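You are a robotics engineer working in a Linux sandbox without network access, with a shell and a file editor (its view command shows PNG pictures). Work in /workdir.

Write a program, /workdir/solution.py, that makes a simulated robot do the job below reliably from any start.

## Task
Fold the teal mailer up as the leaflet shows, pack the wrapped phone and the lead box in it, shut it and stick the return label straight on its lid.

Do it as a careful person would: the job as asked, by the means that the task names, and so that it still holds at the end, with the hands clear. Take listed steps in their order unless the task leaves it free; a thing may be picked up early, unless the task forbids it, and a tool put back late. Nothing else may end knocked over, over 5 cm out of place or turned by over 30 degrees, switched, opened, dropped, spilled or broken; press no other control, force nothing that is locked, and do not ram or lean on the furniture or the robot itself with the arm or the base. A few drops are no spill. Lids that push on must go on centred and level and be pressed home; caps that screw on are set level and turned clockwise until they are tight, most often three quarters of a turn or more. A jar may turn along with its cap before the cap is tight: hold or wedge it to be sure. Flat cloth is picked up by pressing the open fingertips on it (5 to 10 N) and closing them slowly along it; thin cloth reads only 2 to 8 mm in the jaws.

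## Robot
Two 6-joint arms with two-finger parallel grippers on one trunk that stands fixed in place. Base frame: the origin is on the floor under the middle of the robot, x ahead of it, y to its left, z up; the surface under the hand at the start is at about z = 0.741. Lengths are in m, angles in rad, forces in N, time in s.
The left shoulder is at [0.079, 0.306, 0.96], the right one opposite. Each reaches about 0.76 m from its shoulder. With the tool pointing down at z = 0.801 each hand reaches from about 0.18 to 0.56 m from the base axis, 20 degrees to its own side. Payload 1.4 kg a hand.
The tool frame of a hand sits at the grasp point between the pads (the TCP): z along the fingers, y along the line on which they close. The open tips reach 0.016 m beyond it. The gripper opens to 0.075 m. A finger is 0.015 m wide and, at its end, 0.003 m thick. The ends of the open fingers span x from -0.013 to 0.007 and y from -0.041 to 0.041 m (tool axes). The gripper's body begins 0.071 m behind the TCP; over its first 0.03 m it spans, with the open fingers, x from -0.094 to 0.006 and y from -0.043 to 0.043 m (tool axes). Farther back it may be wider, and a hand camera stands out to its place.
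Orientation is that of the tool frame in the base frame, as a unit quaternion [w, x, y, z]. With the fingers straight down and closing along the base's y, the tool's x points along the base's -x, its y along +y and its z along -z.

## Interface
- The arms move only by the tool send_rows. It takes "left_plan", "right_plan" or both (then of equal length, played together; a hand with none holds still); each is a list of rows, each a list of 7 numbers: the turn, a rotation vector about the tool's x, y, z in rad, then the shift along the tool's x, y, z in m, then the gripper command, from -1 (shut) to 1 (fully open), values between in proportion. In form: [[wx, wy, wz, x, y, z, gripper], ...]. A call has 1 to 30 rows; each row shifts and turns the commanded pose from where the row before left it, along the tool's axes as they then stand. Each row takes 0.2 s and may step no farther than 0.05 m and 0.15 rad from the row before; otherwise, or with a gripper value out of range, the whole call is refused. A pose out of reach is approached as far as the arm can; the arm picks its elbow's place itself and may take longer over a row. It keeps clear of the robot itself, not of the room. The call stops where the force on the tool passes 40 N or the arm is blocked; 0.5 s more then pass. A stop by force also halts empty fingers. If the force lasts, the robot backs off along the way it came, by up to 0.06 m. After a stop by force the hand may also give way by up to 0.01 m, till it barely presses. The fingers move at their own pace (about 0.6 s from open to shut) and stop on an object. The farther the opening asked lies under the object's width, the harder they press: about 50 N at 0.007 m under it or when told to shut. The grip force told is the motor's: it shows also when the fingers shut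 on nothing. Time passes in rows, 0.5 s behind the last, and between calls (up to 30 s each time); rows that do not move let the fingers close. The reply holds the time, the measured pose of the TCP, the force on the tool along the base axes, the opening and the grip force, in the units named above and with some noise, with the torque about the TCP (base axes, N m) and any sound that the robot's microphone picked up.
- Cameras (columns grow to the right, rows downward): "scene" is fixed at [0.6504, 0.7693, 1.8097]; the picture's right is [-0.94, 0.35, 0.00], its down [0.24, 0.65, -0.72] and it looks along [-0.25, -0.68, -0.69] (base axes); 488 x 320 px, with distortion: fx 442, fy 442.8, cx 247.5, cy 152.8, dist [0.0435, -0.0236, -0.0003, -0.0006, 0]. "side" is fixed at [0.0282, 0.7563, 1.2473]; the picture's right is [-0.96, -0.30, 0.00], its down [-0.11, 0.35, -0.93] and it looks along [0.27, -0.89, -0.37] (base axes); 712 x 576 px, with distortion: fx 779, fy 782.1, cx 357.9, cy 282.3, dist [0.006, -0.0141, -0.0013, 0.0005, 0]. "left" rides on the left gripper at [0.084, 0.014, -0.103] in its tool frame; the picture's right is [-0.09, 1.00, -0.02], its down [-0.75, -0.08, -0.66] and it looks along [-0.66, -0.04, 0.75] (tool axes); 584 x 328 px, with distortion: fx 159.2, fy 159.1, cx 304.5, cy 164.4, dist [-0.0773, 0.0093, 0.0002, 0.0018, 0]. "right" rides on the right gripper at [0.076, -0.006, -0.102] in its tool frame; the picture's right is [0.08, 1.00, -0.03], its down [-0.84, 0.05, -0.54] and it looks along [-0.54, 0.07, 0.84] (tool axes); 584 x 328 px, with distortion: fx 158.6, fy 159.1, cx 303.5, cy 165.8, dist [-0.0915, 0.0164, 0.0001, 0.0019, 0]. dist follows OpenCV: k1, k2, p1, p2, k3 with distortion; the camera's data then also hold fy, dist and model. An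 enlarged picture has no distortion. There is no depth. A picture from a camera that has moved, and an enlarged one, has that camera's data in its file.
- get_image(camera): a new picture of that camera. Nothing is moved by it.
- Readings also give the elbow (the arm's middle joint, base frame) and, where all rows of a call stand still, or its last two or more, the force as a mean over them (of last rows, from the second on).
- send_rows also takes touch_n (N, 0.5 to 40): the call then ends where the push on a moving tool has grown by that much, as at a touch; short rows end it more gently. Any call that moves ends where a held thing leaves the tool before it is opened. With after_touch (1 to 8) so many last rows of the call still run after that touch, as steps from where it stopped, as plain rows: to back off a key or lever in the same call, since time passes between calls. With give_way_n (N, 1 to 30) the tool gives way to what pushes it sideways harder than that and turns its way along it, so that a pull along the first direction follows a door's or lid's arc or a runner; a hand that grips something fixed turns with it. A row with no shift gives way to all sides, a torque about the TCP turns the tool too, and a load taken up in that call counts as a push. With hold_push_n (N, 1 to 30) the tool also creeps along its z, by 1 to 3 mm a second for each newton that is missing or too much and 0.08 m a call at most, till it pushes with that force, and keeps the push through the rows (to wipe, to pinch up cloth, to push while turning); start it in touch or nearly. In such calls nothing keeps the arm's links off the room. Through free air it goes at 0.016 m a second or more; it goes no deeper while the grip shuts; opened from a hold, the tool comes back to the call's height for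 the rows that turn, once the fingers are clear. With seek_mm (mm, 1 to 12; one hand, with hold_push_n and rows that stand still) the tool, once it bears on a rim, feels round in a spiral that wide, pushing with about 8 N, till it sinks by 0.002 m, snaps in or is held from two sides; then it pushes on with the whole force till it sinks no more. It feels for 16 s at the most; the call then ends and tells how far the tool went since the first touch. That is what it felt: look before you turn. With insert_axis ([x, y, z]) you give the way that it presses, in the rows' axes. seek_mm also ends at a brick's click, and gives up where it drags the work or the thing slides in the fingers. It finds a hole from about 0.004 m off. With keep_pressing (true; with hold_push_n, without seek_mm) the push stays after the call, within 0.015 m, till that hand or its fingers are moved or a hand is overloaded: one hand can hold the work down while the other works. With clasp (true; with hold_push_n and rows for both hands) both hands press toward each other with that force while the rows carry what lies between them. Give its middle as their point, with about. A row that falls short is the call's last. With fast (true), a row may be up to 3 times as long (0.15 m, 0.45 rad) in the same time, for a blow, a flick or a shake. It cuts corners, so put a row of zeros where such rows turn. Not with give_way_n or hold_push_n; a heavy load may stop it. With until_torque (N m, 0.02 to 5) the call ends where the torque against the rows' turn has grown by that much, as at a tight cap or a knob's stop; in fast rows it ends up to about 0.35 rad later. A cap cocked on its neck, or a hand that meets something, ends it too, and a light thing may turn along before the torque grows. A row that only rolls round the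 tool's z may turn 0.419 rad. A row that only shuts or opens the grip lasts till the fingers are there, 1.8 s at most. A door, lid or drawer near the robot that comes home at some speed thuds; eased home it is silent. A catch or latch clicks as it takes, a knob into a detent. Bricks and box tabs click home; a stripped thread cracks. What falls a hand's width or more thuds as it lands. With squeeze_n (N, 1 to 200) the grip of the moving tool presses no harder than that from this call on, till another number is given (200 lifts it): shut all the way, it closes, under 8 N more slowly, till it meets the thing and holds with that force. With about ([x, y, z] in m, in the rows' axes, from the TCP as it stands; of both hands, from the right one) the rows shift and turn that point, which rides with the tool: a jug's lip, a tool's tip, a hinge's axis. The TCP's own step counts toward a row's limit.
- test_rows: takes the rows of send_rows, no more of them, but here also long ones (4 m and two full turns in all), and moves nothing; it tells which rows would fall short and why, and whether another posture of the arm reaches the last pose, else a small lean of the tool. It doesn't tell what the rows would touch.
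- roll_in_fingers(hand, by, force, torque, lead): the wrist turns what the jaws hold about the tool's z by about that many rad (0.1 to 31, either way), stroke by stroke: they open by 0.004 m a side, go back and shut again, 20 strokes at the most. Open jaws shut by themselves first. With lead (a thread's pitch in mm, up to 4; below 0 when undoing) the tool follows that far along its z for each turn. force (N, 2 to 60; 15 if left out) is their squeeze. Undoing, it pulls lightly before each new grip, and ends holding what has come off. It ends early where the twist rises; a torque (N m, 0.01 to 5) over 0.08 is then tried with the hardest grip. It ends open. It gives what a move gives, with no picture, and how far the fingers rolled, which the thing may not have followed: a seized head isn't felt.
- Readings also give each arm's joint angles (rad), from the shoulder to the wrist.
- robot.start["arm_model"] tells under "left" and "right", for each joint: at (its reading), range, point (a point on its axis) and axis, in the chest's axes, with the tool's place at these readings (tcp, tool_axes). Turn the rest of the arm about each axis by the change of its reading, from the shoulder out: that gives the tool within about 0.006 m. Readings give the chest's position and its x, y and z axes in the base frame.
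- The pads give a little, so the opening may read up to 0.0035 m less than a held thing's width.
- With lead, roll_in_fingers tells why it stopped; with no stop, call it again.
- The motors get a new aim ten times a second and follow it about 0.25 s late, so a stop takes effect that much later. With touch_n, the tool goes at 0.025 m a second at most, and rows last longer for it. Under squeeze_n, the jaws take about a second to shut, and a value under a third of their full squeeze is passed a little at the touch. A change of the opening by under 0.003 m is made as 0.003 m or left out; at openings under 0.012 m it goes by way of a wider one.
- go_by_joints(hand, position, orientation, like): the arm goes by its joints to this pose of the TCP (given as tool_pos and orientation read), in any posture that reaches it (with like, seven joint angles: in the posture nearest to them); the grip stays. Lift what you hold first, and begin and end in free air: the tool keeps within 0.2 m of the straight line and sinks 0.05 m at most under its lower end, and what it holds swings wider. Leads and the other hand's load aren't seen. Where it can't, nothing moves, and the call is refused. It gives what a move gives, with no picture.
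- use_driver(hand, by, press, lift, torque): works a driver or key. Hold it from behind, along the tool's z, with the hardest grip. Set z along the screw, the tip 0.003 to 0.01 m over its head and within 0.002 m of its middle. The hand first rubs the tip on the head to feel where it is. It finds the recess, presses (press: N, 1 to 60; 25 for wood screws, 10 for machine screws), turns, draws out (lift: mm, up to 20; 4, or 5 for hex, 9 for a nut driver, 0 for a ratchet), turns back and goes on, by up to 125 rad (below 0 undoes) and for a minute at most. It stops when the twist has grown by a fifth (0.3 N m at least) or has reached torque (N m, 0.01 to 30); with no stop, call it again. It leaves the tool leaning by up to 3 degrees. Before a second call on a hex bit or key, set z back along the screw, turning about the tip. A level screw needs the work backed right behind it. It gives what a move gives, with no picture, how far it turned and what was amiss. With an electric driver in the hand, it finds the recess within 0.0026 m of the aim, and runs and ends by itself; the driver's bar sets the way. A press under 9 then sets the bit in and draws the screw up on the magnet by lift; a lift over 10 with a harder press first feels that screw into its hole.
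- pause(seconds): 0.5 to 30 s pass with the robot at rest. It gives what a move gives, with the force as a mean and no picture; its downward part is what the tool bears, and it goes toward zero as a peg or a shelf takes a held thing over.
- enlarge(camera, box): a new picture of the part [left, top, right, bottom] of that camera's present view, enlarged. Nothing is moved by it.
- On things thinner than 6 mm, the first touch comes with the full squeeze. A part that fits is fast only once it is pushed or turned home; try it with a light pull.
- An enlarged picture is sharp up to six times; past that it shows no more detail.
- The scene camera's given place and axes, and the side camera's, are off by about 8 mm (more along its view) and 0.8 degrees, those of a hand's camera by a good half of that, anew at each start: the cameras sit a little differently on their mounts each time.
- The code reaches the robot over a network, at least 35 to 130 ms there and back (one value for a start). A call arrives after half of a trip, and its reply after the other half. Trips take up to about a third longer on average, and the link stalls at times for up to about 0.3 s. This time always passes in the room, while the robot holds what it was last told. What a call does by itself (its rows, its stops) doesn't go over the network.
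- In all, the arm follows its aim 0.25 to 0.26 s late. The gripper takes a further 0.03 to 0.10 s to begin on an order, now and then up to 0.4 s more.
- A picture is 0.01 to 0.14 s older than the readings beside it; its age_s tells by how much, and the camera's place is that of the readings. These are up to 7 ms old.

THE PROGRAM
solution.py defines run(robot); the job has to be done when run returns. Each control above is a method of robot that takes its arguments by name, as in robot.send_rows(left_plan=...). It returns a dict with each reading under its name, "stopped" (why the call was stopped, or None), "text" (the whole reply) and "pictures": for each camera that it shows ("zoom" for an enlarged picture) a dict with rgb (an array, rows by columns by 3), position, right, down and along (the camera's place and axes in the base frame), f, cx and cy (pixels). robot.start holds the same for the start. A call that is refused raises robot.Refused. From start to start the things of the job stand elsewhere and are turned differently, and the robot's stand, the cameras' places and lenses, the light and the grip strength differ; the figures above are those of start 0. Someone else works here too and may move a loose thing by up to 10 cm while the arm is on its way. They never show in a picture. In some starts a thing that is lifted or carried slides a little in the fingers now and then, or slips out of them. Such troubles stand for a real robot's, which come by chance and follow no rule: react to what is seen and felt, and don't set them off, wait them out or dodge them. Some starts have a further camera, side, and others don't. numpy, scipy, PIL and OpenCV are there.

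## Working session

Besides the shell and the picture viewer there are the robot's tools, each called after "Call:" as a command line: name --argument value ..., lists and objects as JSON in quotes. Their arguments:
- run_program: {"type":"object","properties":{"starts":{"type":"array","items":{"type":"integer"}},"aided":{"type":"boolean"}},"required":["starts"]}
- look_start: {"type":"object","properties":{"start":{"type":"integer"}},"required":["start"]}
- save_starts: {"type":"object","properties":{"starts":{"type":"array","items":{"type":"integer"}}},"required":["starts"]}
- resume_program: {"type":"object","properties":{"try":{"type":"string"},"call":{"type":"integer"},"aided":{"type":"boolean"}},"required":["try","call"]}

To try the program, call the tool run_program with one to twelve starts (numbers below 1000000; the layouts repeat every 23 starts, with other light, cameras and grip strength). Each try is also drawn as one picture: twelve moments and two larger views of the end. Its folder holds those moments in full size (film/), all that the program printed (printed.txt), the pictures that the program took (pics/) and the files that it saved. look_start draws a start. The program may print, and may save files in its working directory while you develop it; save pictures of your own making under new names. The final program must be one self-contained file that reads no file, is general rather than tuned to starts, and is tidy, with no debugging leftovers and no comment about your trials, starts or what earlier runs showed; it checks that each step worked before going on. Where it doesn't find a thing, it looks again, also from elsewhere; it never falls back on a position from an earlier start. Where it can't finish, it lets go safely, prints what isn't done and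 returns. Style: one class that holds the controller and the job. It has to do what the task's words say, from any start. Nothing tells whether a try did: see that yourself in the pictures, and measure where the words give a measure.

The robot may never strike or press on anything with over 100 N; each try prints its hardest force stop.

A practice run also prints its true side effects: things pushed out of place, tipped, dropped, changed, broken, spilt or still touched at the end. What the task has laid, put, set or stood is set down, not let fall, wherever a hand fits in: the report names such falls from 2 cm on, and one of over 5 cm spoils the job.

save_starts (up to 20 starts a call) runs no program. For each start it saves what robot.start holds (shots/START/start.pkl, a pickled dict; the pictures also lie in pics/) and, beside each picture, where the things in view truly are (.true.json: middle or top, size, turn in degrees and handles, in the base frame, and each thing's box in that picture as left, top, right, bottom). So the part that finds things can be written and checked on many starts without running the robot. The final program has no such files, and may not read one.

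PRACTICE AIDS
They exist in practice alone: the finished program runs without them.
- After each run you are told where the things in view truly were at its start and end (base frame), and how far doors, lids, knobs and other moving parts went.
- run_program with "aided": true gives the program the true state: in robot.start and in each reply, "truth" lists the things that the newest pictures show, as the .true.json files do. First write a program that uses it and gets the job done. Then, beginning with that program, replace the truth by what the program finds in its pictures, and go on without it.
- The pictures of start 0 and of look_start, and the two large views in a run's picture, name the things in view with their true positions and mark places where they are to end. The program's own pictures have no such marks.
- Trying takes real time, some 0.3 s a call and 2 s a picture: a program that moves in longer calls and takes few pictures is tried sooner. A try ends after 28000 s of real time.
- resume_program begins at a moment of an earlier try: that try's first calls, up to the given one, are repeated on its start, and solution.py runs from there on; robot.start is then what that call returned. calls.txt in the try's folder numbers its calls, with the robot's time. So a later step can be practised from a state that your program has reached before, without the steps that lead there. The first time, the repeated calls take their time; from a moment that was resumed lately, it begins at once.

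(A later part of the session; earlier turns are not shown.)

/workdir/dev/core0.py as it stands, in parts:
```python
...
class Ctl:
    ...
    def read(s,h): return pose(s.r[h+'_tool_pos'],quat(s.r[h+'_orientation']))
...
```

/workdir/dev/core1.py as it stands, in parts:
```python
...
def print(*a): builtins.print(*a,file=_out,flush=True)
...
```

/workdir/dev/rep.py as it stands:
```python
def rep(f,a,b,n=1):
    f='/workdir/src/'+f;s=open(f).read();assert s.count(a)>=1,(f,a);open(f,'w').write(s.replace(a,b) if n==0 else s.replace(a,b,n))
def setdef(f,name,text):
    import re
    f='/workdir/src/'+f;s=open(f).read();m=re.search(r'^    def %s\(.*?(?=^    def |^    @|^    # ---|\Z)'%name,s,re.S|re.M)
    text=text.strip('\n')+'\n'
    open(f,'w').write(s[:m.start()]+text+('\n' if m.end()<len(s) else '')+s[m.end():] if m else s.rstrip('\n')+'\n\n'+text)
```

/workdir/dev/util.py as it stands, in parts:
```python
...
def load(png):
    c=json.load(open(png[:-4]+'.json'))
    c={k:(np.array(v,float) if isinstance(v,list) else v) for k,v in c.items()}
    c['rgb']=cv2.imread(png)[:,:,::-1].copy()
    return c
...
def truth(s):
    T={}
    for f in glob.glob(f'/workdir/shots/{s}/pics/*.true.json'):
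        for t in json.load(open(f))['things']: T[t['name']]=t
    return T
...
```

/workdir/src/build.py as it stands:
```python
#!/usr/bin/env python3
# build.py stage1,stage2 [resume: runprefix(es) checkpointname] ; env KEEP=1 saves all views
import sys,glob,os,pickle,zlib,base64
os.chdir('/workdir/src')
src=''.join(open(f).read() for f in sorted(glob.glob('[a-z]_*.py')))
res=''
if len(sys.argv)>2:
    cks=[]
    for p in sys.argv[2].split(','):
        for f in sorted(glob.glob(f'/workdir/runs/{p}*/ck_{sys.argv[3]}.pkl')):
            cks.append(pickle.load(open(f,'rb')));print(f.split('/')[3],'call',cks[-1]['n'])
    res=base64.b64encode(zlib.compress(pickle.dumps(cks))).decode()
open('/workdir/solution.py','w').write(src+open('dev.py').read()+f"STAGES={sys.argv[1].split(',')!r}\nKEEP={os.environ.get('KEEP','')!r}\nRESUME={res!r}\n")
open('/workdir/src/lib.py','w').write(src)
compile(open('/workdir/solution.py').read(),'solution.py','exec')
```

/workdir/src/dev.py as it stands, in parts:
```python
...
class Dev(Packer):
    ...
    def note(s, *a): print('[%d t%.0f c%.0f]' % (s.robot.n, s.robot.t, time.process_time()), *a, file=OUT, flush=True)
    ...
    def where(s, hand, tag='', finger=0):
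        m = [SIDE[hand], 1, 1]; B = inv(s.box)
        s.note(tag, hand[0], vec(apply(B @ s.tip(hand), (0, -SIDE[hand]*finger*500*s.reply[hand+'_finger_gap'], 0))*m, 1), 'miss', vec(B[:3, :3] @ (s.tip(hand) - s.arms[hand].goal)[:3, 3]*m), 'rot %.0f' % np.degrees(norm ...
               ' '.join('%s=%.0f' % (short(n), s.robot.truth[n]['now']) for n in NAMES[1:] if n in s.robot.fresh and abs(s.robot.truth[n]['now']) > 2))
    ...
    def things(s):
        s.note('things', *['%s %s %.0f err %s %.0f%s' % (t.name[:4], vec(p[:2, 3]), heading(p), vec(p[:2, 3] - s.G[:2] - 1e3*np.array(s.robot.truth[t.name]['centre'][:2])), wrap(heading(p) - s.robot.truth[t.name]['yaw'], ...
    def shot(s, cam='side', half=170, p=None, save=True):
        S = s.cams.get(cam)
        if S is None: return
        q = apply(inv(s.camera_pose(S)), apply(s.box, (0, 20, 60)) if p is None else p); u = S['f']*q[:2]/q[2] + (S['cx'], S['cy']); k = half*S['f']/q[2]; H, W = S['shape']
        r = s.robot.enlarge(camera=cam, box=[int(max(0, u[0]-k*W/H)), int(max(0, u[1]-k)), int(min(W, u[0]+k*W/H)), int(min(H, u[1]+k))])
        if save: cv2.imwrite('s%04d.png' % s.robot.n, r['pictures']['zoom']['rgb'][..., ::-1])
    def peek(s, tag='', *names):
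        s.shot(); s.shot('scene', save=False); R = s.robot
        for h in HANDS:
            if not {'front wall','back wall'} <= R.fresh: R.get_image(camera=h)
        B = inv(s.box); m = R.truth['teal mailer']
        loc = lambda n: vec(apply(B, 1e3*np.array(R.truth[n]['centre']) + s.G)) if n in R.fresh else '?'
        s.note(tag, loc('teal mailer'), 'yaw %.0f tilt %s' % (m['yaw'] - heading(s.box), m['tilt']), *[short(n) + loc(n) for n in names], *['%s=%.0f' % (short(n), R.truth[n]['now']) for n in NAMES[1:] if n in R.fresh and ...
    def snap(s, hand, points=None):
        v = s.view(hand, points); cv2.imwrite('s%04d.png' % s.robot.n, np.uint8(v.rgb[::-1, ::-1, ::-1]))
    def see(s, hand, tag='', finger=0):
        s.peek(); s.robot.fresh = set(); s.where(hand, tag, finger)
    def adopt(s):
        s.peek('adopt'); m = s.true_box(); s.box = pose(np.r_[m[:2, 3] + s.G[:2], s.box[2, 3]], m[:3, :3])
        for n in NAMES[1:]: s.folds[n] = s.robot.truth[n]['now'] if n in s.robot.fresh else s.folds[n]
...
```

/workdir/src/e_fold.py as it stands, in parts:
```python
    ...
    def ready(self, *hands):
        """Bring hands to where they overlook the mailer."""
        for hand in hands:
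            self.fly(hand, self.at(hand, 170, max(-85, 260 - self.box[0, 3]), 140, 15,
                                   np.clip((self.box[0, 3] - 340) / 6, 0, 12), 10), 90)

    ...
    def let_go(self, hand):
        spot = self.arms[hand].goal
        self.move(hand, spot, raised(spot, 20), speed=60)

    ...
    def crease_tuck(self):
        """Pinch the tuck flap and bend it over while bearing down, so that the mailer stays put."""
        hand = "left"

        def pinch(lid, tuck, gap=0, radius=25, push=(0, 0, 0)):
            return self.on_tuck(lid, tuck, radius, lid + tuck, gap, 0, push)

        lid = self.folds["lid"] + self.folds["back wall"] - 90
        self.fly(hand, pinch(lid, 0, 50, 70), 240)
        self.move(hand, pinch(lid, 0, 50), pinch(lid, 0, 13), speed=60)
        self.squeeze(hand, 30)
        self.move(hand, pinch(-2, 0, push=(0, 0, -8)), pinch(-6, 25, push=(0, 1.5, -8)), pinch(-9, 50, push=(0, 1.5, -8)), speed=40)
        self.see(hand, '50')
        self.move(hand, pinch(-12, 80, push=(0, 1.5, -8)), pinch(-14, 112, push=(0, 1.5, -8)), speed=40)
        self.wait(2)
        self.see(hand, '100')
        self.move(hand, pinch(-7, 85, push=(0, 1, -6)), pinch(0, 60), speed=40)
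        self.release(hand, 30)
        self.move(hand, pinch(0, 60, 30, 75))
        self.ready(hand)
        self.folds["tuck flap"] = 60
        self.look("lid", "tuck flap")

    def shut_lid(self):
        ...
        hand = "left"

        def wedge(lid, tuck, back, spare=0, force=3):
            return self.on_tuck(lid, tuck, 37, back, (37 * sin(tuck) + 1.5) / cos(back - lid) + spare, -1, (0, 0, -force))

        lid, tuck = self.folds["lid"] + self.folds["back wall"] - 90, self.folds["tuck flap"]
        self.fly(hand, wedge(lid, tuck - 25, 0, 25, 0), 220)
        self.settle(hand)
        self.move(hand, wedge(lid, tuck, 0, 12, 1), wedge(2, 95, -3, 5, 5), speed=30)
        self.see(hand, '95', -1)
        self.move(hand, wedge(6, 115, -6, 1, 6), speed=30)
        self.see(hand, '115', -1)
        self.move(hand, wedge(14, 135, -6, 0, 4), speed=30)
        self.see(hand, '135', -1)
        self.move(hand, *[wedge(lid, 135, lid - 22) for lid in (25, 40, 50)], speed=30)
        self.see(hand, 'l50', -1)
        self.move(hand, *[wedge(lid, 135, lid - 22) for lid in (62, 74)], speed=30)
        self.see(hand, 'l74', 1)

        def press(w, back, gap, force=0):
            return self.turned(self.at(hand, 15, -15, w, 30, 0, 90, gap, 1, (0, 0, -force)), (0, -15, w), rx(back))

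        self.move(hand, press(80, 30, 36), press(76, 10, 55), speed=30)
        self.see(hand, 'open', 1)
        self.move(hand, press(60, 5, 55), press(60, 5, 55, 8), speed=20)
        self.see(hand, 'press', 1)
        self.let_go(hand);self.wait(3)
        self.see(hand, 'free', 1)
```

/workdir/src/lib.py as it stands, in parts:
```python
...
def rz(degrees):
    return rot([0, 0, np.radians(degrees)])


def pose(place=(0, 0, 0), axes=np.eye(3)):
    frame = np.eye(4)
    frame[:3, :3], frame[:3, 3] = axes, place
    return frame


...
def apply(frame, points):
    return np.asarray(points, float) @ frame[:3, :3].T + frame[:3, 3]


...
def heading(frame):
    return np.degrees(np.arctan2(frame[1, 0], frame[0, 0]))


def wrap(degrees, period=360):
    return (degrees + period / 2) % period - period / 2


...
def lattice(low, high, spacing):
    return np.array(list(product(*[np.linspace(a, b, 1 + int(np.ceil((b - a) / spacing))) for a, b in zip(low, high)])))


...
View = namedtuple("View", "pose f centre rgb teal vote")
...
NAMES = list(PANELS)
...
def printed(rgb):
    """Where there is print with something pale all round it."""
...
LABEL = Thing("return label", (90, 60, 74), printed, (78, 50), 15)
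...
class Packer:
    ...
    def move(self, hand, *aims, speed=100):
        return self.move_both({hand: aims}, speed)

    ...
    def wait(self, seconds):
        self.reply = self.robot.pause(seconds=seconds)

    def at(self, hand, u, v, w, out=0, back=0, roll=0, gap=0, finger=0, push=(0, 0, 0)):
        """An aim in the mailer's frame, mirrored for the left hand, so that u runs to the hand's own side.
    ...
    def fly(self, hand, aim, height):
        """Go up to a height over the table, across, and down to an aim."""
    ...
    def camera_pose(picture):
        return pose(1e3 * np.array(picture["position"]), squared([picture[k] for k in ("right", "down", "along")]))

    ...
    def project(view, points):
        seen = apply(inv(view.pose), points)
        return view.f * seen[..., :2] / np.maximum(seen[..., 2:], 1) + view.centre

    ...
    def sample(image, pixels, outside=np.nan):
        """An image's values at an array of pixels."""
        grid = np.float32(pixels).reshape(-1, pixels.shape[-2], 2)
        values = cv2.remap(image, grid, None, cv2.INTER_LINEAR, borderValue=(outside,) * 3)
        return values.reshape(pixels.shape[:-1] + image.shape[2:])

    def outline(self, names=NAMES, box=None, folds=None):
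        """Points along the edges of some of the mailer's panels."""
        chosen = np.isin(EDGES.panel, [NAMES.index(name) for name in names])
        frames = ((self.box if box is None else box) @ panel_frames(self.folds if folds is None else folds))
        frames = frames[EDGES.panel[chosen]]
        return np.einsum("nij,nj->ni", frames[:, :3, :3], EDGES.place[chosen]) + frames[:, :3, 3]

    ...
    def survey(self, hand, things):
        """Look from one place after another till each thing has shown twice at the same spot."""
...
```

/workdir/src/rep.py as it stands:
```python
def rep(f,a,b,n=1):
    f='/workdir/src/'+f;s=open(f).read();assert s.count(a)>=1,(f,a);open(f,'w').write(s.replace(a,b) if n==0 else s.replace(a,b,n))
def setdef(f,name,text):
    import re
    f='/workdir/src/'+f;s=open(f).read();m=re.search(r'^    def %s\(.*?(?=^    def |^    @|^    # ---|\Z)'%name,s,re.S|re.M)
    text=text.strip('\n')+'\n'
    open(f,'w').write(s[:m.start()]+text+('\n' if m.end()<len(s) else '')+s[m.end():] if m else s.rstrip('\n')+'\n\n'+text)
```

```bash
cd /workdir; rm -f view/a.png; dev/L 70 5 300 | cut -c1-150
```

```text
# 081_start14
[516 t789 c1]  (3,5,0) yaw -1 tilt 0 bw=89 tf=42 lW=90 rW=92
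[516 t789 c1] 50 l (14.4,52.4,178.9) miss (-1,-4,-7) rot 1 F (-2,0,7) gap 1.3
[520 t796 c1]  (4,4,0) yaw -0 tilt 0 fw=90 bw=88 l=-7 tf=97 lW=90 rW=92
[520 t796 c1] 100 l (11.8,59.8,161.7) miss (-3,2,0) rot 12 F (1,-0,8) gap 1.8
[526 t806 c2] look 544 0.63 [441.  64.] -91.5 err [0. 2.] 0.5 tilt 0 fw=89 bw=91 tf=55(54) lW=89(90) rW=92(92)
[527 t808 c2] == checkpoint crease_tuck call 527
[536 t820 c2]  (2,-0,0) yaw -1 tilt 0 fw=90 bw=91 l=14 tf=110 lW=90 rW=92
[536 t820 c2] 95 l (16.2,6.0,154.7) miss (1,-9,-10) rot 3 F (-0,-3,5) gap 45.0
[539 t822 c2]  (2,-0,0) yaw -1 tilt 0 fw=90 bw=91 l=14 tf=130 lW=90 rW=92
[539 t822 c2] 115 l (18.7,2.0,133.0) miss (4,-11,-16) rot 4 F (-2,-4,3) gap 36.4
[542 t824 c2]  (2,-5,0) yaw 0 tilt 0 fw=90 bw=91 l=14 tf=147 lW=90 rW=92
[542 t824 c2] 135 l (18.3,7.2,124.5) miss (3,-4,-9) rot 2 F (-0,5,3) gap 28.3
[545 t827 c2]  (2,-5,0) yaw 0 tilt 0 fw=90 bw=91 l=46 tf=148 lW=90 rW=92
[545 t827 c2] l50 l (18.3,-22.6,89.0) miss (3,2,-3) rot 1 F (-2,4,1) gap 28.3
[548 t830 c2]  (-1,-10,0) yaw 0 tilt 0 fw=90 bw=91 l=80 tf=147 lW=90 rW=92
[548 t830 c2] l74 l (20.5,-19.6,68.8) miss (6,-6,-10) rot 2 F (0,1,4) gap 28.3
[551 t833 c2]  (2,-9,0) yaw 0 tilt 0 fw=90 bw=91 l=69 tf=109 lW=90 rW=92
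[551 t833 c2] open l (15.6,-6.5,80.1) miss (0,8,3) rot 2 F (2,-3,1) gap 55.4
[554 t835 c2]  (2,-9,0) yaw 0 tilt 0 fw=90 bw=91 l=84 tf=101 lW=90 rW=92
[554 t835 c2] press l (16.6,-9.7,64.8) miss (2,5,5) rot 0 F (0,-4,12) gap 55.6
[558 t841 c2]  (2,-9,0) yaw 0 tilt 0 fw=90 bw=91 l=73 tf=102 lW=90 rW=92
[558 t841 c2] free l (17.2,-12.5,78.8) miss (2,2,-1) rot 0 F (-1,-0,-1) gap 55.1
[559 t842 c2] == checkpoint shut_lid call 559
```

View /workdir/view/a.png

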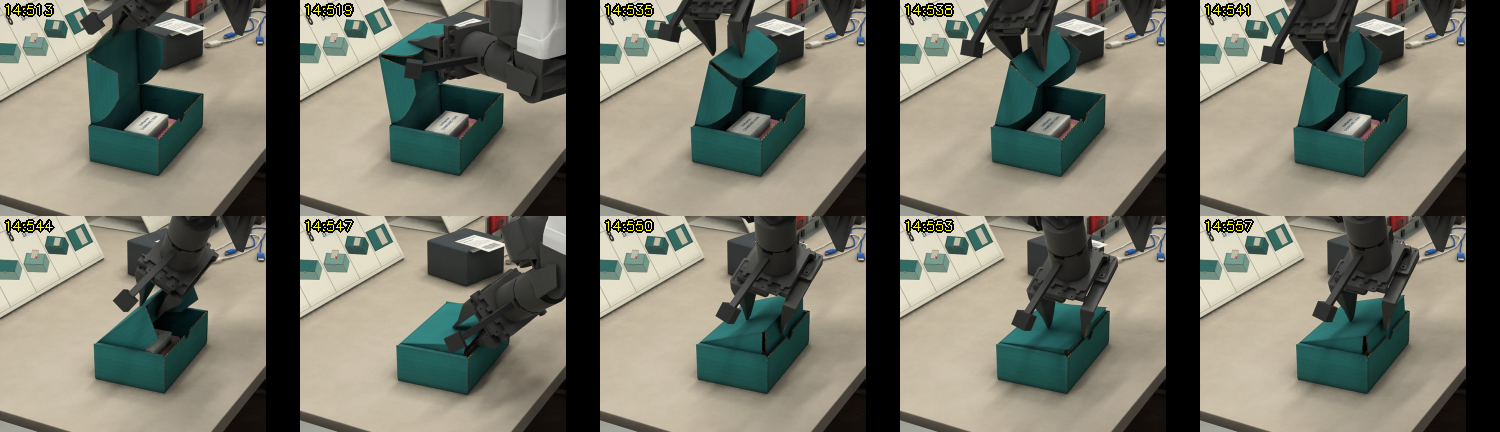

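```bash
cd /workdir/src; python3 - <<'E'
from rep import *
rep('e_fold.py',"wedge(2, 95, -3, 5, 5)","wedge(4, 95, -3, 5, 2.5)")
rep('e_fold.py',"wedge(6, 115, -6, 1, 6)","wedge(8, 115, -6, 1, 3)")
rep('e_fold.py',"wedge(14, 135, -6, 0, 4)","wedge(14, 135, -6, 0, 2.5)")
rep('e_fold.py',"spare=0, force=3","spare=0, force=2")
rep('e_fold.py',"press(80, 30, 36), press(76, 10, 55)","press(77, 30, 34, 2), press(76, 0, 46, 2), press(76, 0, 70, 2)")
rep('e_fold.py',"""press(60, 5, 55), press(60, 5, 55, 8), speed=20)
        self.see(hand, 'press', 1)
        self.let_go(hand);self.wait(3)
""","""press(60, 0, 70, 2), speed=20)
        self.see(hand, 'down', 1)
        for f in (6, 12, 20):
            self.move(hand, press(58, 0, 70, f), speed=20)
            self.see(hand, 'press', 1)
        self.let_go(hand);self.ready(hand);self.wait(3)
""")
rep('e_fold.py',"pinch(-14, 112,","pinch(-14, 104,")
E
./build.py crease_tuck,shut_lid 080 wr
```

```text
080_start14 call 507
```

Call:
resume_program --try "080_start14" --call 507 --aided true

```text
start 14: the program ran to its end; ended at 851 s after 65 calls; force stops 0; side effects: none; picture: runs/082_start14/film.png
truly, at the start (base frame, m): teal mailer middle [0.36, -0.04, 0.737], turned -100.0 degrees; wrapped phone middle [0.601, 0.161, 0.744], turned -140.0 degrees; teal mailer inside top [0.364, -0.041, 0.738], turned -100.0 degrees; lead box middle [0.392, 0.243, 0.745], turned -154.0 degrees; return label middle [0.521, -0.296, 0.811], turned -110.0 degrees; teal mailer left front ear middle [0.297, 0.085, 0.737], turned to -0.0 degrees (shut 90.0, open 0.0); teal mailer right outer wall middle [0.339, -0.159, 0.737], turned to -0.0 degrees (shut 90.0, open 0.0); teal mailer right front ear middle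 [0.258, -0.137, 0.737], turned to -0.0 degrees (shut 90.0, open 0.0); teal mailer left wall top middle [0.386, 0.109, 0.737], turned to 0.0 degrees (shut 90.0, open 0.0); teal mailer right wall top middle [0.334, -0.189, 0.737], turned to 0.0 degrees (shut 90.0, open 0.0); teal mailer left outer wall middle [0.381, 0.078, 0.737], turned to -0.0 degrees (shut 90.0, open 0.0); teal mailer left inner wall middle [0.391, 0.139, 0.737], turned to 0.0 degrees (shut 90.0, open 0.0); teal mailer front wall middle [0.277, -0.026, 0.737], turned to 0.0 degrees (shut 90.0, open 0.0); teal mailer right inner wall middle [0.329, -0.22, 0.737], turned to 0.0 degrees (shut 90.0, open 0.0); teal mailer right back ear middle [0.423, -0.166, 0.737], turned to 0.0 degrees (shut 90.0, open 0.0); teal mailer back wall middle [0.444, -0.055, 0.737], turned to -0.0 degrees (shut 90.0, open 0.0)
truly, at the end (base frame, m): wrapped phone middle [0.431, 0.077, 0.746], turned 90.0 degrees; lead box middle [0.429, 0.073, 0.764], turned -89.0 degrees; return label middle [0.521, -0.296, 0.811], turned -110.0 degrees; teal mailer left wall top middle [0.425, 0.159, 0.795], turned to 87.6 degrees (shut 90.0, open 0.0); teal mailer right wall top middle [0.429, -0.019, 0.795], turned to 88.6 degrees (shut 90.0, open 0.0); teal mailer left lid wing middle [0.422, 0.152, 0.781], turned to 89.8 degrees (shut 90.0, open 0.0); teal mailer right lid wing middle [0.425, -0.012, 0.781], turned to 91.8 degrees (shut 90.0, open 0.0); teal mailer left outer wall middle [0.425, 0.161, 0.766], turned to 89.5 degrees (shut 90.0, open 0.0); teal mailer right outer wall middle [0.429, -0.021, 0.766], turned to 89.6 degrees (shut 90.0, open 0.0); teal mailer right inner wall middle [0.429, -0.016, 0.766], turned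 to 91.5 degrees (shut 90.0, open 0.0); teal mailer tuck flap middle [0.373, 0.069, 0.784], turned to 97.2 degrees (shut 90.0, open 0.0); teal mailer lid middle [0.428, 0.07, 0.802], turned to 81.1 degrees (shut 90.0, open 0.0); teal mailer front wall middle [0.371, 0.069, 0.765], turned to 89.4 degrees (shut 90.0, open 0.0); teal mailer back wall middle [0.483, 0.071, 0.766], turned to 91.0 degrees (shut 90.0, open 0.0); label feeder middle [0.557, -0.309, 0.773], turned -110.0 degrees; white wide plug middle [0.49, -0.41, 0.74], turned 144.0 degrees
truly, parts that move: teal mailer left front ear turns from 90 (shut) to 0 (open) degrees: -0 at the start, -0 to 89.5 on the way, 89.5 at the end; teal mailer right outer wall turns from 90 (shut) to 0 (open) degrees: -0 at the start, -0 to 89.6 on the way, 89.6 at the end; teal mailer right front ear turns from 90 (shut) to 0 (open) degrees: -0 at the start, -0 to 89.5 on the way, 89.5 at the end; teal mailer left wall top turns from 90 (shut) to 0 (open) degrees: 0 at the start, 0 to 87.6 on the way, 87.6 at the end; teal mailer right wall top turns from 90 (shut) to 0 (open) degrees: 0 at the start, 0 to 88.7 on the way, 88.6 at the end; teal mailer left outer wall turns from 90 (shut) to 0 (open) degrees: -0 at the start, -0 to 89.5 on the way, 89.5 at the end; teal mailer left inner wall turns from 90 (shut) to 0 (open) degrees: 0 at the start, 0 to 91.7 on the way, 91.7 at the end; teal mailer front wall turns from 90 (shut) to 0 (open) degrees: 0 at the start, 0 to 89.8 on the way, 89.4 at the end
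```

```bash
cd /workdir; rm -f view/a.png; dev/L 70 7 220 | cut -c1-150
```

```text
# 082_start14
[516 t789 c1]  (3,4,0) yaw -1 tilt 0 bw=89 tf=42 lW=90 rW=92
[516 t789 c1] 50 l (14.5,52.4,178.9) miss (-0,-4,-7) rot 1 F (-2,2,7) gap 1.3
[520 t795 c1]  (3,4,0) yaw -0 tilt 0 fw=90 bw=88 l=-6 tf=95 lW=90 rW=92
[520 t795 c1] 100 l (12.8,58.6,162.6) miss (-2,1,-2) rot 5 F (2,-1,7) gap 1.3
[526 t805 c2] look 573 0.66 [439.  64.] -91.3 err [-1.  2.] -0.3 tilt 0 fw=89 bw=90 tf=53(53) lW=89(90) rW=92(92)
[527 t807 c2] == checkpoint crease_tuck call 527
[536 t819 c2]  (2,1,0) yaw 0 tilt 0 fw=90 bw=91 l=10 tf=97 lW=90 rW=92
[536 t819 c2] 95 l (15.9,6.1,159.2) miss (1,-5,-3) rot 2 F (1,-1,3) gap 44.2
[539 t820 c2]  (2,1,0) yaw 0 tilt 0 fw=90 bw=91 l=11 tf=119 lW=90 rW=92
[539 t820 c2] 115 l (15.6,3.3,142.8) miss (1,-6,-5) rot 2 F (1,-4,1) gap 37.2
[542 t822 c2]  (2,-0,0) yaw 0 tilt 0 fw=90 bw=91 l=13 tf=141 lW=90 rW=92
[542 t822 c2] 135 l (15.6,9.7,130.2) miss (1,-1,-3) rot 1 F (-0,5,4) gap 29.4
[545 t825 c2]  (2,-0,0) yaw 0 tilt 0 fw=90 bw=91 l=46 tf=142 lW=90 rW=92
[545 t825 c2] l50 l (16.0,-22.4,92.2) miss (1,2,0) rot 0 F (-1,3,1) gap 29.4
[548 t828 c2]  (-0,-3,0) yaw 0 tilt 0 fw=90 bw=91 l=76 tf=140 lW=90 rW=92
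[548 t828 c2] l74 l (17.3,-16.1,74.1) miss (3,-3,-5) rot 1 F (-1,2,3) gap 29.6
[551 t832 c2]  (-2,-8,0) yaw 2 tilt 0 fw=90 bw=91 l=79 tf=99 lW=90 rW=92
[551 t832 c2] open l (19.0,-11.4,71.1) miss (4,4,-5) rot 1 F (-0,4,1) gap 69.7
[554 t834 c2]  (-2,-8,0) yaw 2 tilt 0 fw=89 bw=91 l=91 tf=89 lW=90 rW=92
[554 t834 c2] down l (18.5,-11.9,59.7) miss (3,3,-1) rot 1 F (2,0,6) gap 69.7
[557 t836 c2]  (-2,-8,0) yaw 2 tilt 0 fw=89 bw=91 l=91 tf=88 lW=90 rW=92
[557 t836 c2] press l (19.0,-11.9,59.3) miss (4,3,1) rot 1 F (2,-1,12) gap 69.4
[560 t837 c2]  (-2,-8,0) yaw 2 tilt 0 fw=89 bw=91 l=92 tf=88 lW=90 rW=92
[560 t837 c2] press l (19.9,-12.1,57.7) miss (5,3,-1) rot 2 F (2,-1,17) gap 69.4
[563 t838 c2]  (-2,-8,0) yaw 2 tilt 0 fw=89 bw=91 l=92 tf=88 lW=90 rW=92
[563 t838 c2] press l (21.8,-14.7,54.9) miss (7,1,-4) rot 3 F (2,-4,25) gap 69.4
[571 t849 c2]  (-2,-8,0) yaw 2 tilt 0 fw=89 bw=91 l=81 tf=97 lW=90 rW=92
[571 t849 c2] free l (171.6,-84.9,139.2) miss (2,0,-1) rot 1 F (-1,3,0) gap 0.0
[572 t851 c2] == checkpoint shut_lid call 572
```

View /workdir/view/a.png

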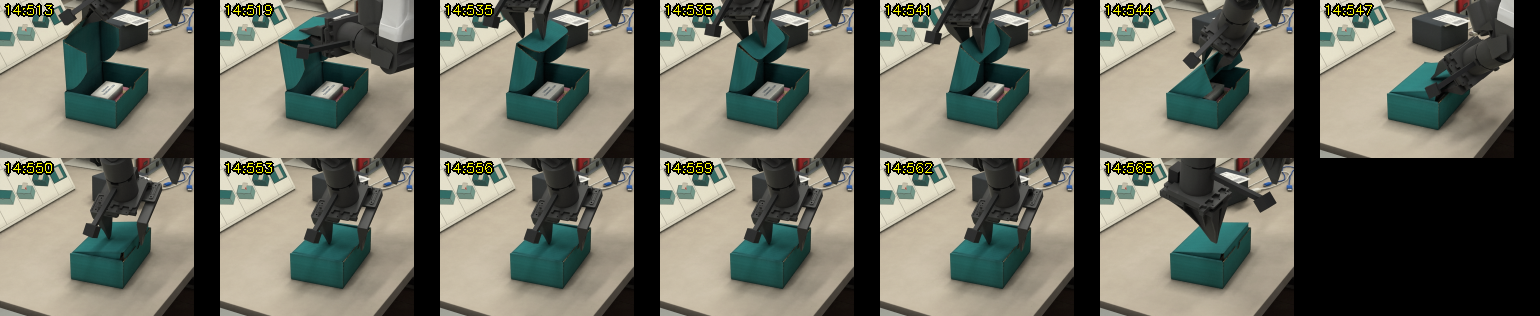

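```bash
cd /workdir/src; python3 - <<'E'
from rep import *
s=open('e_fold.py').read()
a=s.index("        self.move(hand, wedge(lid, tuck, 0, 12, 1)");b=s.index("        self.see(hand, 'l74', 1)")
s=s[:a]+'''        self.move(hand, wedge(lid, tuck, 0, 12, 1), wedge(8, 85, -3, 5, 2), wedge(16, 95, -6, 2, 2), speed=30)
        self.see(hand, '95', -1)
        self.move(hand, wedge(24, 104, -8), speed=30)
        self.see(hand, '104', -1)
        self.move(hand, *[wedge(lid, 110, lid - 33) for lid in (32, 42, 54)], speed=30)
        self.see(hand, 'l54', -1);self.snap('right', self.outline())
        self.move(hand, *[wedge(lid, 110, lid - 33) for lid in (64, 72)], speed=30)
'''+s[b:]
open('e_fold.py','w').write(s)
rep('e_fold.py',"press(77, 30, 34, 2), press(76, 0, 46, 2)","press(79, 22, 42, 2), press(77, 0, 48, 2)")
rep('e_fold.py',"for f in (6, 12, 20):","for f in (6,):")
rep('e_fold.py',"""        self.see(hand, 'free', 1)
""","""        self.see(hand, 'free', 1);self.wait(30);self.peek();self.wait(30);self.peek()
""")
E
./build.py crease_tuck,shut_lid 080 wr
```

```text
080_start14 call 507
```

Call:
resume_program --try "080_start14" --call 507 --aided true

```text
start 14: the program ran to its end; ended at 907 s after 65 calls; force stops 0; side effects: none; picture: runs/083_start14/film.png
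truly, at the start (base frame, m): teal mailer middle [0.36, -0.04, 0.737], turned -100.0 degrees; wrapped phone middle [0.601, 0.161, 0.744], turned -140.0 degrees; teal mailer inside top [0.364, -0.041, 0.738], turned -100.0 degrees; lead box middle [0.392, 0.243, 0.745], turned -154.0 degrees; return label middle [0.521, -0.296, 0.811], turned -110.0 degrees; teal mailer left front ear middle [0.297, 0.085, 0.737], turned to -0.0 degrees (shut 90.0, open 0.0); teal mailer right outer wall middle [0.339, -0.159, 0.737], turned to -0.0 degrees (shut 90.0, open 0.0); teal mailer right front ear middle [0.258, -0.137, 0.737], turned to -0.0 degrees (shut 90.0, open 0.0); teal mailer left wall top middle [0.386, 0.109, 0.737], turned to 0.0 degrees (shut 90.0, open 0.0); teal mailer right wall top middle [0.334, -0.189, 0.737], turned to 0.0 degrees (shut 90.0, open 0.0); teal mailer left outer wall middle [0.381, 0.078, 0.737], turned to -0.0 degrees (shut 90.0, open 0.0); teal mailer left inner wall middle [0.391, 0.139, 0.737], turned to 0.0 degrees (shut 90.0, open 0.0); teal mailer front wall middle [0.277, -0.026, 0.737], turned to 0.0 degrees (shut 90.0, open 0.0); teal mailer right inner wall middle [0.329, -0.22, 0.737], turned to 0.0 degrees (shut 90.0, open 0.0); teal mailer right back ear middle [0.423, -0.166, 0.737], turned to 0.0 degrees (shut 90.0, open 0.0); teal mailer back wall middle [0.444, -0.055, 0.737], turned to -0.0 degrees (shut 90.0, open 0.0)
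truly, at the end (base frame, m): wrapped phone middle [0.442, 0.071, 0.746], turned 85.0 degrees; lead box middle [0.44, 0.067, 0.764], turned -95.0 degrees; return label middle [0.521, -0.296, 0.811], turned -110.0 degrees; teal mailer right wall top middle [0.43, -0.025, 0.795], turned to 88.6 degrees (shut 90.0, open 0.0); teal mailer left wall top middle [0.444, 0.152, 0.795], turned to 87.6 degrees (shut 90.0, open 0.0); teal mailer right outer wall middle [0.43, -0.027, 0.766], turned to 89.6 degrees (shut 90.0, open 0.0); teal mailer right lid wing middle [0.43, -0.018, 0.771], turned to 91.8 degrees (shut 90.0, open 0.0); teal mailer right inner wall middle [0.43, -0.022, 0.766], turned to 91.5 degrees (shut 90.0, open 0.0); teal mailer left outer wall middle [0.444, 0.155, 0.766], turned to 89.5 degrees (shut 90.0, open 0.0); teal mailer left lid wing middle [0.443, 0.146, 0.771], turned to 89.8 degrees (shut 90.0, open 0.0); teal mailer left inner wall middle [0.444, 0.149, 0.766], turned to 91.7 degrees (shut 90.0, open 0.0); teal mailer lid middle [0.437, 0.064, 0.792], turned to 91.5 degrees (shut 90.0, open 0.0); teal mailer front wall middle [0.381, 0.068, 0.765], turned to 89.3 degrees (shut 90.0, open 0.0); teal mailer back wall middle [0.492, 0.059, 0.766], turned to 90.7 degrees (shut 90.0, open 0.0); label feeder middle [0.557, -0.309, 0.773], turned -110.0 degrees; white wide plug middle [0.49, -0.41, 0.74], turned 144.0 degrees
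truly, parts that move: teal mailer left front ear turns from 90 (shut) to 0 (open) degrees: -0 at the start, -0 to 89.5 on the way, 89.5 at the end; teal mailer right outer wall turns from 90 (shut) to 0 (open) degrees: -0 at the start, -0 to 89.6 on the way, 89.6 at the end; teal mailer right front ear turns from 90 (shut) to 0 (open) degrees: -0 at the start, -0 to 89.5 on the way, 89.5 at the end; teal mailer left wall top turns from 90 (shut) to 0 (open) degrees: 0 at the start, 0 to 87.6 on the way, 87.6 at the end; teal mailer right wall top turns from 90 (shut) to 0 (open) degrees: 0 at the start, 0 to 88.7 on the way, 88.6 at the end; teal mailer left outer wall turns from 90 (shut) to 0 (open) degrees: -0 at the start, -0 to 89.5 on the way, 89.5 at the end; teal mailer left inner wall turns from 90 (shut) to 0 (open) degrees: 0 at the start, 0 to 91.7 on the way, 91.7 at the end; teal mailer front wall turns from 90 (shut) to 0 (open) degrees: 0 at the start, 0 to 90.9 on the way, 89.3 at the end
```

```bash
cd /workdir; rm -f view/a.png; dev/L 18 7 220 | cut -c1-150
```

```text
# 083_start14
[538 t820 c2] 95 l (16.6,-15.1,147.6) miss (2,-6,-4) rot 2 F (1,0,3) gap 45.0
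[541 t822 c2]  (2,-0,0) yaw 0 tilt 0 fw=90 bw=91 l=31 tf=97 lW=90 rW=92
[541 t822 c2] 104 l (16.5,-26.9,135.1) miss (2,-9,-2) rot 2 F (1,-0,4) gap 45.2
[544 t825 c2]  (2,-0,0) yaw 0 tilt 0 fw=90 bw=91 l=61 tf=103 lW=90 rW=92
[544 t825 c2] l54 l (17.8,-53.0,82.8) miss (3,-10,-5) rot 2 F (-1,2,2) gap 42.4
[548 t827 c2]  (6,7,0) yaw -4 tilt 0 fw=91 bw=90 l=72 tf=108 lW=90 rW=92
[548 t827 c2] l74 l (15.0,-11.3,86.7) miss (-0,3,5) rot 1 F (2,-3,8) gap 42.1
[551 t831 c2]  (5,6,0) yaw -4 tilt 0 fw=89 bw=91 l=82 tf=96 lW=90 rW=92
[551 t831 c2] open l (18.3,-11.2,71.1) miss (3,4,-5) rot 1 F (0,4,-0) gap 69.9
[554 t833 c2]  (5,6,0) yaw -4 tilt 0 fw=89 bw=91 l=91 tf=89 lW=90 rW=92
[554 t833 c2] down l (18.7,-11.8,59.3) miss (4,3,-1) rot 1 F (1,1,4) gap 69.9
[557 t834 c2]  (5,6,0) yaw -4 tilt 0 fw=89 bw=91 l=92 tf=88 lW=90 rW=92
[557 t834 c2] press l (19.5,-12.1,57.6) miss (4,3,-1) rot 1 F (3,-2,10) gap 69.7
[565 t844 c2]  (5,6,0) yaw -4 tilt 0 fw=89 bw=91 l=92 tf=88 lW=90 rW=92
[565 t844 c2] free l (169.9,-85.7,139.5) miss (-0,-1,-0) rot 1 F (-1,4,0) gap 0.0
[568 t875 c2]  (5,6,0) yaw -4 tilt 0 fw=89 bw=91 l=92 tf=88 lW=90 rW=92
[571 t906 c2]  (5,6,0) yaw -4 tilt 0 fw=89 bw=91 l=92 tf=88 lW=90 rW=92
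[572 t907 c2] == checkpoint shut_lid call 572
```

View /workdir/view/a.png

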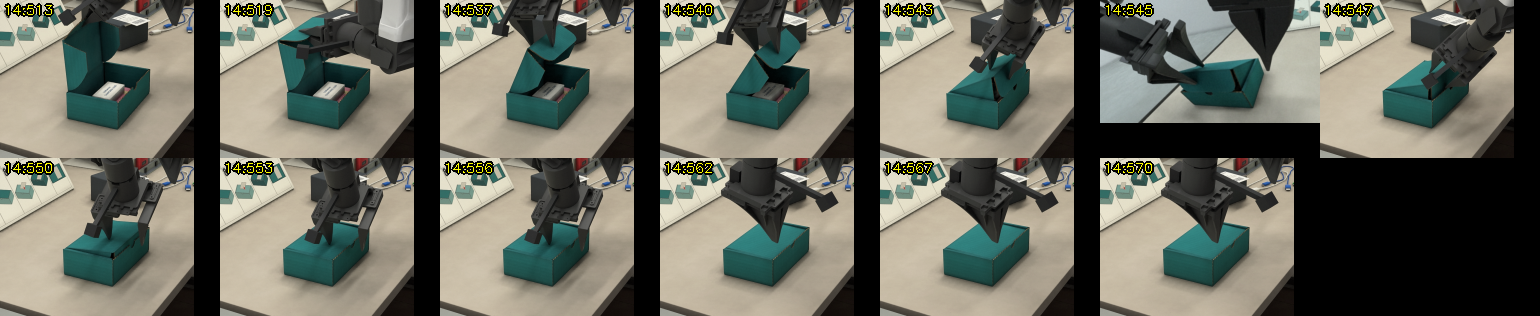

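```bash
cd /workdir/src; python3 - <<'E'
from rep import *
setdef('x_exp.py','t1','''
    def t1(self):
        self.adopt()
        self.survey('right',[LABEL]);self.things()
        top=self.places[LABEL];top=pose(top[:3,3],rz(wrap(heading(top),180)-90))
        keep=self.box;self.box=top
        for a in ((0,-110,40,0,60,0,40),(90,-40,10,60,20,0,40),(0,-70,10,0,80,90,40)):
            try: self.fly('right',self.at('right',*a),60)
            except Unfinished: continue
            self.where('right');self.snap('right',apply(top,lattice((-50,-60,-20),(50,60,0),200)))
        self.shot('scene',90,top[:3,3]);self.shot('side',90,top[:3,3])
        self.box=keep
        self.note(self.robot.truth['return label'],self.robot.truth.get('label feeder'),[k for k in self.robot.truth if k not in NAMES])
''')
E
./build.py t1 083 shut_lid; cat ../dev/lay.py | head -30; ../dev/T <<'E'
import json
for s in range(23):
    T={}
    for f in glob.glob(f'/workdir/shots/{s}/pics/*.true.json'):
        d=json.load(open(f))
        for t in (d if isinstance(d,list) else d.get('things',d)): T[t['name']]=t
    g=lambda n:'%4d %4d %4d'%(*(1e3*np.array(T[n]['centre'][:2])),T[n]['yaw']) if n in T else '   -    -    -'
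    print(s,'|'.join(g(n) for n in ('teal mailer','return label','wrapped phone','lead box')))
E
```

```text
083_start14 call 572
from util import *
exec(open('core0.py').read());exec(open('vis0.py').read())
names={}
tiles=[]
for s in range(23):
    T=truth(s);res=.004
    c=load(f'/workdir/shots/{s}/pics/000_scene.png');z=T['teal mailer']['centre'][2]
    im=rect(c,[0,0,z],-90,(-.55,.65),(0.05,.95),res)
    px=lambda p:np.int32(np.c_[(.55-p[:,1])/res,(.95-p[:,0])/res])
    for n,t in T.items():
        names.setdefault(n,[]).append(s)
        if n.startswith('teal mailer ') or 'centre' not in t: continue
        R=rz(t.get('yaw',0))[:2,:2];o=np.array(t['centre'][:2])
        P=OUT if n=='teal mailer' else np.array([[1,1],[1,-1],[-1,-1],[-1,1]])*np.array(t['size'][:2])/2
        cv2.polylines(im,[px(P@R.T+o)],True,(0,255,255),1)
    cv2.polylines(im,[px(OUT@rz(-90)[:2,:2].T+[.34,-.02])],True,(0,0,255),1)
    cv2.putText(im,str(s),(3,14),0,.5,(0,0,255),2);tiles.append(im)
tiles.append(tiles[0]*0)
cv2.imwrite('../view/a.png',np.vstack([np.hstack(tiles[i:i+6]) for i in range(0,24,6)]))
print({k:len(v) for k,v in names.items() if not k.startswith('teal mailer ')})
for k,t in truth(14).items():
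    if not k.startswith('teal mailer '): print({a:b for a,b in t.items() if a!='box'})
0  268 -105  -62| 363 -404 -117| 499   28  -93| 380   76 -162
1  420  -58  -49| 577 -269 -122| 592  211 -107| 364  282  158
2  339  -69  -99| 472 -371 -109| 610  136   76| 505  141  -33
3  320  -77  -74| 403 -345  -67| 576  203   28| 429  212  -87
4  435  -17 -128| 609 -317  -79| 630  184  178| 507  250 -175
5  491   44 -100| 560 -257 -119| 649  201  -59| 503  232  179
6  282   -2  -67| 497 -329  -93| 457  210 -155| 293  234  -77
7  333    9 -100| 515 -289 -116| 435  205 -160| 236  217  -21
8  427   56  -88| 566 -201  -99| 575  261 -164| 397  365  -67
9  280  -35 -114| 339 -304 -105| 454  212 -122| 306  288  -31
10  239  -46 -109| 481 -386  -92| 479  112   96| 390  148 -112
11  351   54 -125| 525 -250 -115| 531  224  -98| 294  258 -169
12  407 -170 -101| 534 -435 -103| 289   92   88| 562  126  -24
13  369  -85  -91| 586 -318 -114| 630  156 -166| 420  243  -94
14  360  -40 -100| 521 -296 -110| 601  161 -140| 392  243 -154
15  271 -124  -86| 378 -382 -110| 458  111   -6| 359  219 -130
16  328 -124  -95| 457 -393  -75| 524   88  173| 403  163   -1
17  326 -106 -107| 547 -322 -118| 552  179  -81| 452  144  -60
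18  338 -105  -84| 488 -373  -86| 634  130   22| 483  156 -136
19  451  -35 -102| 564 -318 -109| 607  134 -123| 342  175  -96
20  253  -22  -91| 376 -322  -71| 479  209   27| 288  254  178
21  448  -14  -89| 580 -275  -62| 748  244   77| 568  214   52
22  314 -139  -79| 489 -388  -98| 531   98  -61| 305  135  -44
```

Call:
resume_program --try "083_start14" --call 572 --aided true

```text
start 14: the program ran to its end; ended at 963 s after 75 calls; force stops 0; side effects: none; picture: runs/084_start14/film.png
truly, at the start (base frame, m): teal mailer middle [0.36, -0.04, 0.737], turned -100.0 degrees; wrapped phone middle [0.601, 0.161, 0.744], turned -140.0 degrees; teal mailer inside top [0.364, -0.041, 0.738], turned -100.0 degrees; lead box middle [0.392, 0.243, 0.745], turned -154.0 degrees; return label middle [0.521, -0.296, 0.811], turned -110.0 degrees; teal mailer left front ear middle [0.297, 0.085, 0.737], turned to -0.0 degrees (shut 90.0, open 0.0); teal mailer right outer wall middle [0.339, -0.159, 0.737], turned to -0.0 degrees (shut 90.0, open 0.0); teal mailer right front ear middle [0.258, -0.137, 0.737], turned to -0.0 degrees (shut 90.0, open 0.0); teal mailer left wall top middle [0.386, 0.109, 0.737], turned to 0.0 degrees (shut 90.0, open 0.0); teal mailer right wall top middle [0.334, -0.189, 0.737], turned to 0.0 degrees (shut 90.0, open 0.0); teal mailer left outer wall middle [0.381, 0.078, 0.737], turned to -0.0 degrees (shut 90.0, open 0.0); teal mailer left inner wall middle [0.391, 0.139, 0.737], turned to 0.0 degrees (shut 90.0, open 0.0); teal mailer front wall middle [0.277, -0.026, 0.737], turned to 0.0 degrees (shut 90.0, open 0.0); teal mailer right inner wall middle [0.329, -0.22, 0.737], turned to 0.0 degrees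 (shut 90.0, open 0.0); teal mailer right back ear middle [0.423, -0.166, 0.737], turned to 0.0 degrees (shut 90.0, open 0.0); teal mailer back wall middle [0.444, -0.055, 0.737], turned to -0.0 degrees (shut 90.0, open 0.0)
truly, at the end (base frame, m): wrapped phone middle [0.442, 0.071, 0.746], turned 85.0 degrees; lead box middle [0.44, 0.067, 0.764], turned -95.0 degrees; return label middle [0.521, -0.296, 0.811], turned -110.0 degrees; teal mailer left wall top middle [0.444, 0.152, 0.795], turned to 87.6 degrees (shut 90.0, open 0.0); teal mailer left lid wing middle [0.443, 0.146, 0.771], turned to 89.8 degrees (shut 90.0, open 0.0); teal mailer left outer wall middle [0.444, 0.155, 0.766], turned to 89.5 degrees (shut 90.0, open 0.0); teal mailer left inner wall middle [0.444, 0.149, 0.766], turned to 91.7 degrees (shut 90.0, open 0.0); teal mailer front wall middle [0.381, 0.068, 0.765], turned to 89.3 degrees (shut 90.0, open 0.0); teal mailer tuck flap middle [0.383, 0.068, 0.764], turned to 88.0 degrees (shut 90.0, open 0.0); teal mailer lid middle [0.437, 0.064, 0.792], turned to 91.5 degrees (shut 90.0, open 0.0); teal mailer right wall top middle [0.43, -0.025, 0.795], turned to 88.6 degrees (shut 90.0, open 0.0); teal mailer right outer wall middle [0.43, -0.027, 0.766], turned to 89.6 degrees (shut 90.0, open 0.0); teal mailer right inner wall middle [0.43, -0.022, 0.766], turned to 91.5 degrees (shut 90.0, open 0.0); teal mailer back wall middle [0.492, 0.059, 0.766], turned to 90.7 degrees (shut 90.0, open 0.0); label feeder middle [0.557, -0.309, 0.773], turned -110.0 degrees; white wide plug middle [0.49, -0.41, 0.74], turned 144.0 degrees
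truly, parts that move: teal mailer left front ear turns from 90 (shut) to 0 (open) degrees: -0 at the start, -0 to 89.5 on the way, 89.5 at the end; teal mailer right outer wall turns from 90 (shut) to 0 (open) degrees: -0 at the start, -0 to 89.6 on the way, 89.6 at the end; teal mailer right front ear turns from 90 (shut) to 0 (open) degrees: -0 at the start, -0 to -0 on the way, -0 at the end; teal mailer left wall top turns from 90 (shut) to 0 (open) degrees: 0 at the start, 0 to 87.6 on the way, 87.6 at the end; teal mailer right wall top turns from 90 (shut) to 0 (open) degrees: 0 at the start, 0 to 88.7 on the way, 88.6 at the end; teal mailer left outer wall turns from 90 (shut) to 0 (open) degrees: -0 at the start, -0 to 89.5 on the way, 89.5 at the end; teal mailer left inner wall turns from 90 (shut) to 0 (open) degrees: 0 at the start, 0 to 91.7 on the way, 91.7 at the end; teal mailer front wall turns from 90 (shut) to 0 (open) degrees: 0 at the start, 0 to 90.9 on the way, 89.3 at the end
```

```bash
cd /workdir; rm -f view/a.png; dev/L 18 3 500 | cut -c1-250; grep -h "'name'" runs/084*/out.txt | cut -c240-900; ls view | tr '\n' ' ' | cut -c1-600
```

```text
# 084_start14
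[576 t907 c1] adopt (5,6,0) yaw -4 tilt 0 fw=89 bw=91 l=92 tf=88 lW=90 rW=92
[646 t961 c4] FAILED Unfinished('the return label could not be found') [('t1', 1402), ('survey', 860)]
[647 t963 c4] == checkpoint fail call 647
a.png b.png blank_raw.png scenes0.png scenes1.png sides.png 
```

View /workdir/view/a.png

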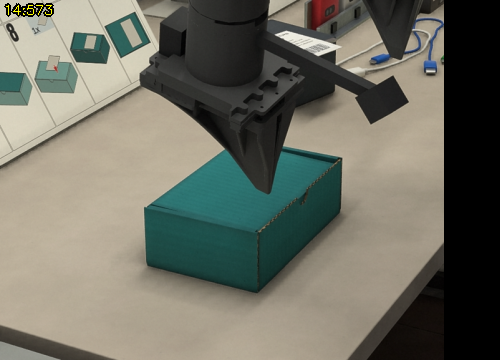

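```bash
cd /workdir; dev/T <<'E'
import json
fs=sorted(glob.glob('/workdir/runs/084*/pics/*zoom.png'))
j=job('084','fail');R=[]
def load(f):
    c=json.load(open(f[:-3]+'json'));rgb=cv2.imread(f)[...,::-1].astype(np.float32)
    return View(j.camera_pose(c),c['f'],np.array([c['cx'],c['cy']]),rgb,0,0)
print(len(fs),json.load(open(fs[2][:-3]+'json')))
for k in range(6):
    V=[load(f) for f in fs[2+4*k:6+4*k]]
    st=np.arange(120,-120,-1.);g=np.dstack([*np.meshgrid(st,st,indexing='ij'),np.zeros((240,240))])+(521,-296,811)
    R.append(np.max([j.sample(v.rgb,j.project(v,g),0) for v in V],0))
A=np.hstack(R);B=np.hstack([printed(cv2.GaussianBlur(r,(0,0),.7))*255 for r in R])
L=cv2.imread('/workdir/runs/078_start14/film/00_525s.png');print(L.shape)
cv2.imwrite('/workdir/view/a.png',np.vstack([A[...,::-1],np.dstack([B]*3)]))
cv2.imwrite('/workdir/view/b.png',np.vstack([np.hstack([cv2.resize(cv2.imread(f),(380,214))[::-1,::-1] for f in fs[2+4*k:6+4*k]]) for k in (0,1,2)]))
E
```

```text
50 {'position': [0.2324, -0.2963, 1.0085], 'right': [-0.0349, 0.9544, 0.2964], 'down': [0.6611, -0.2004, 0.7231], 'along': [0.7495, 0.2211, -0.6239], 'f': 276.6, 'cx': 568.3, 'cy': 314.9, 'age_s': 0.047}
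(400, 640, 3)[ WARN:0@0.851] global loadsave.cpp:1063 imwrite_ Unsupported depth image for selected encoder is fallbacked to CV_8U.
```

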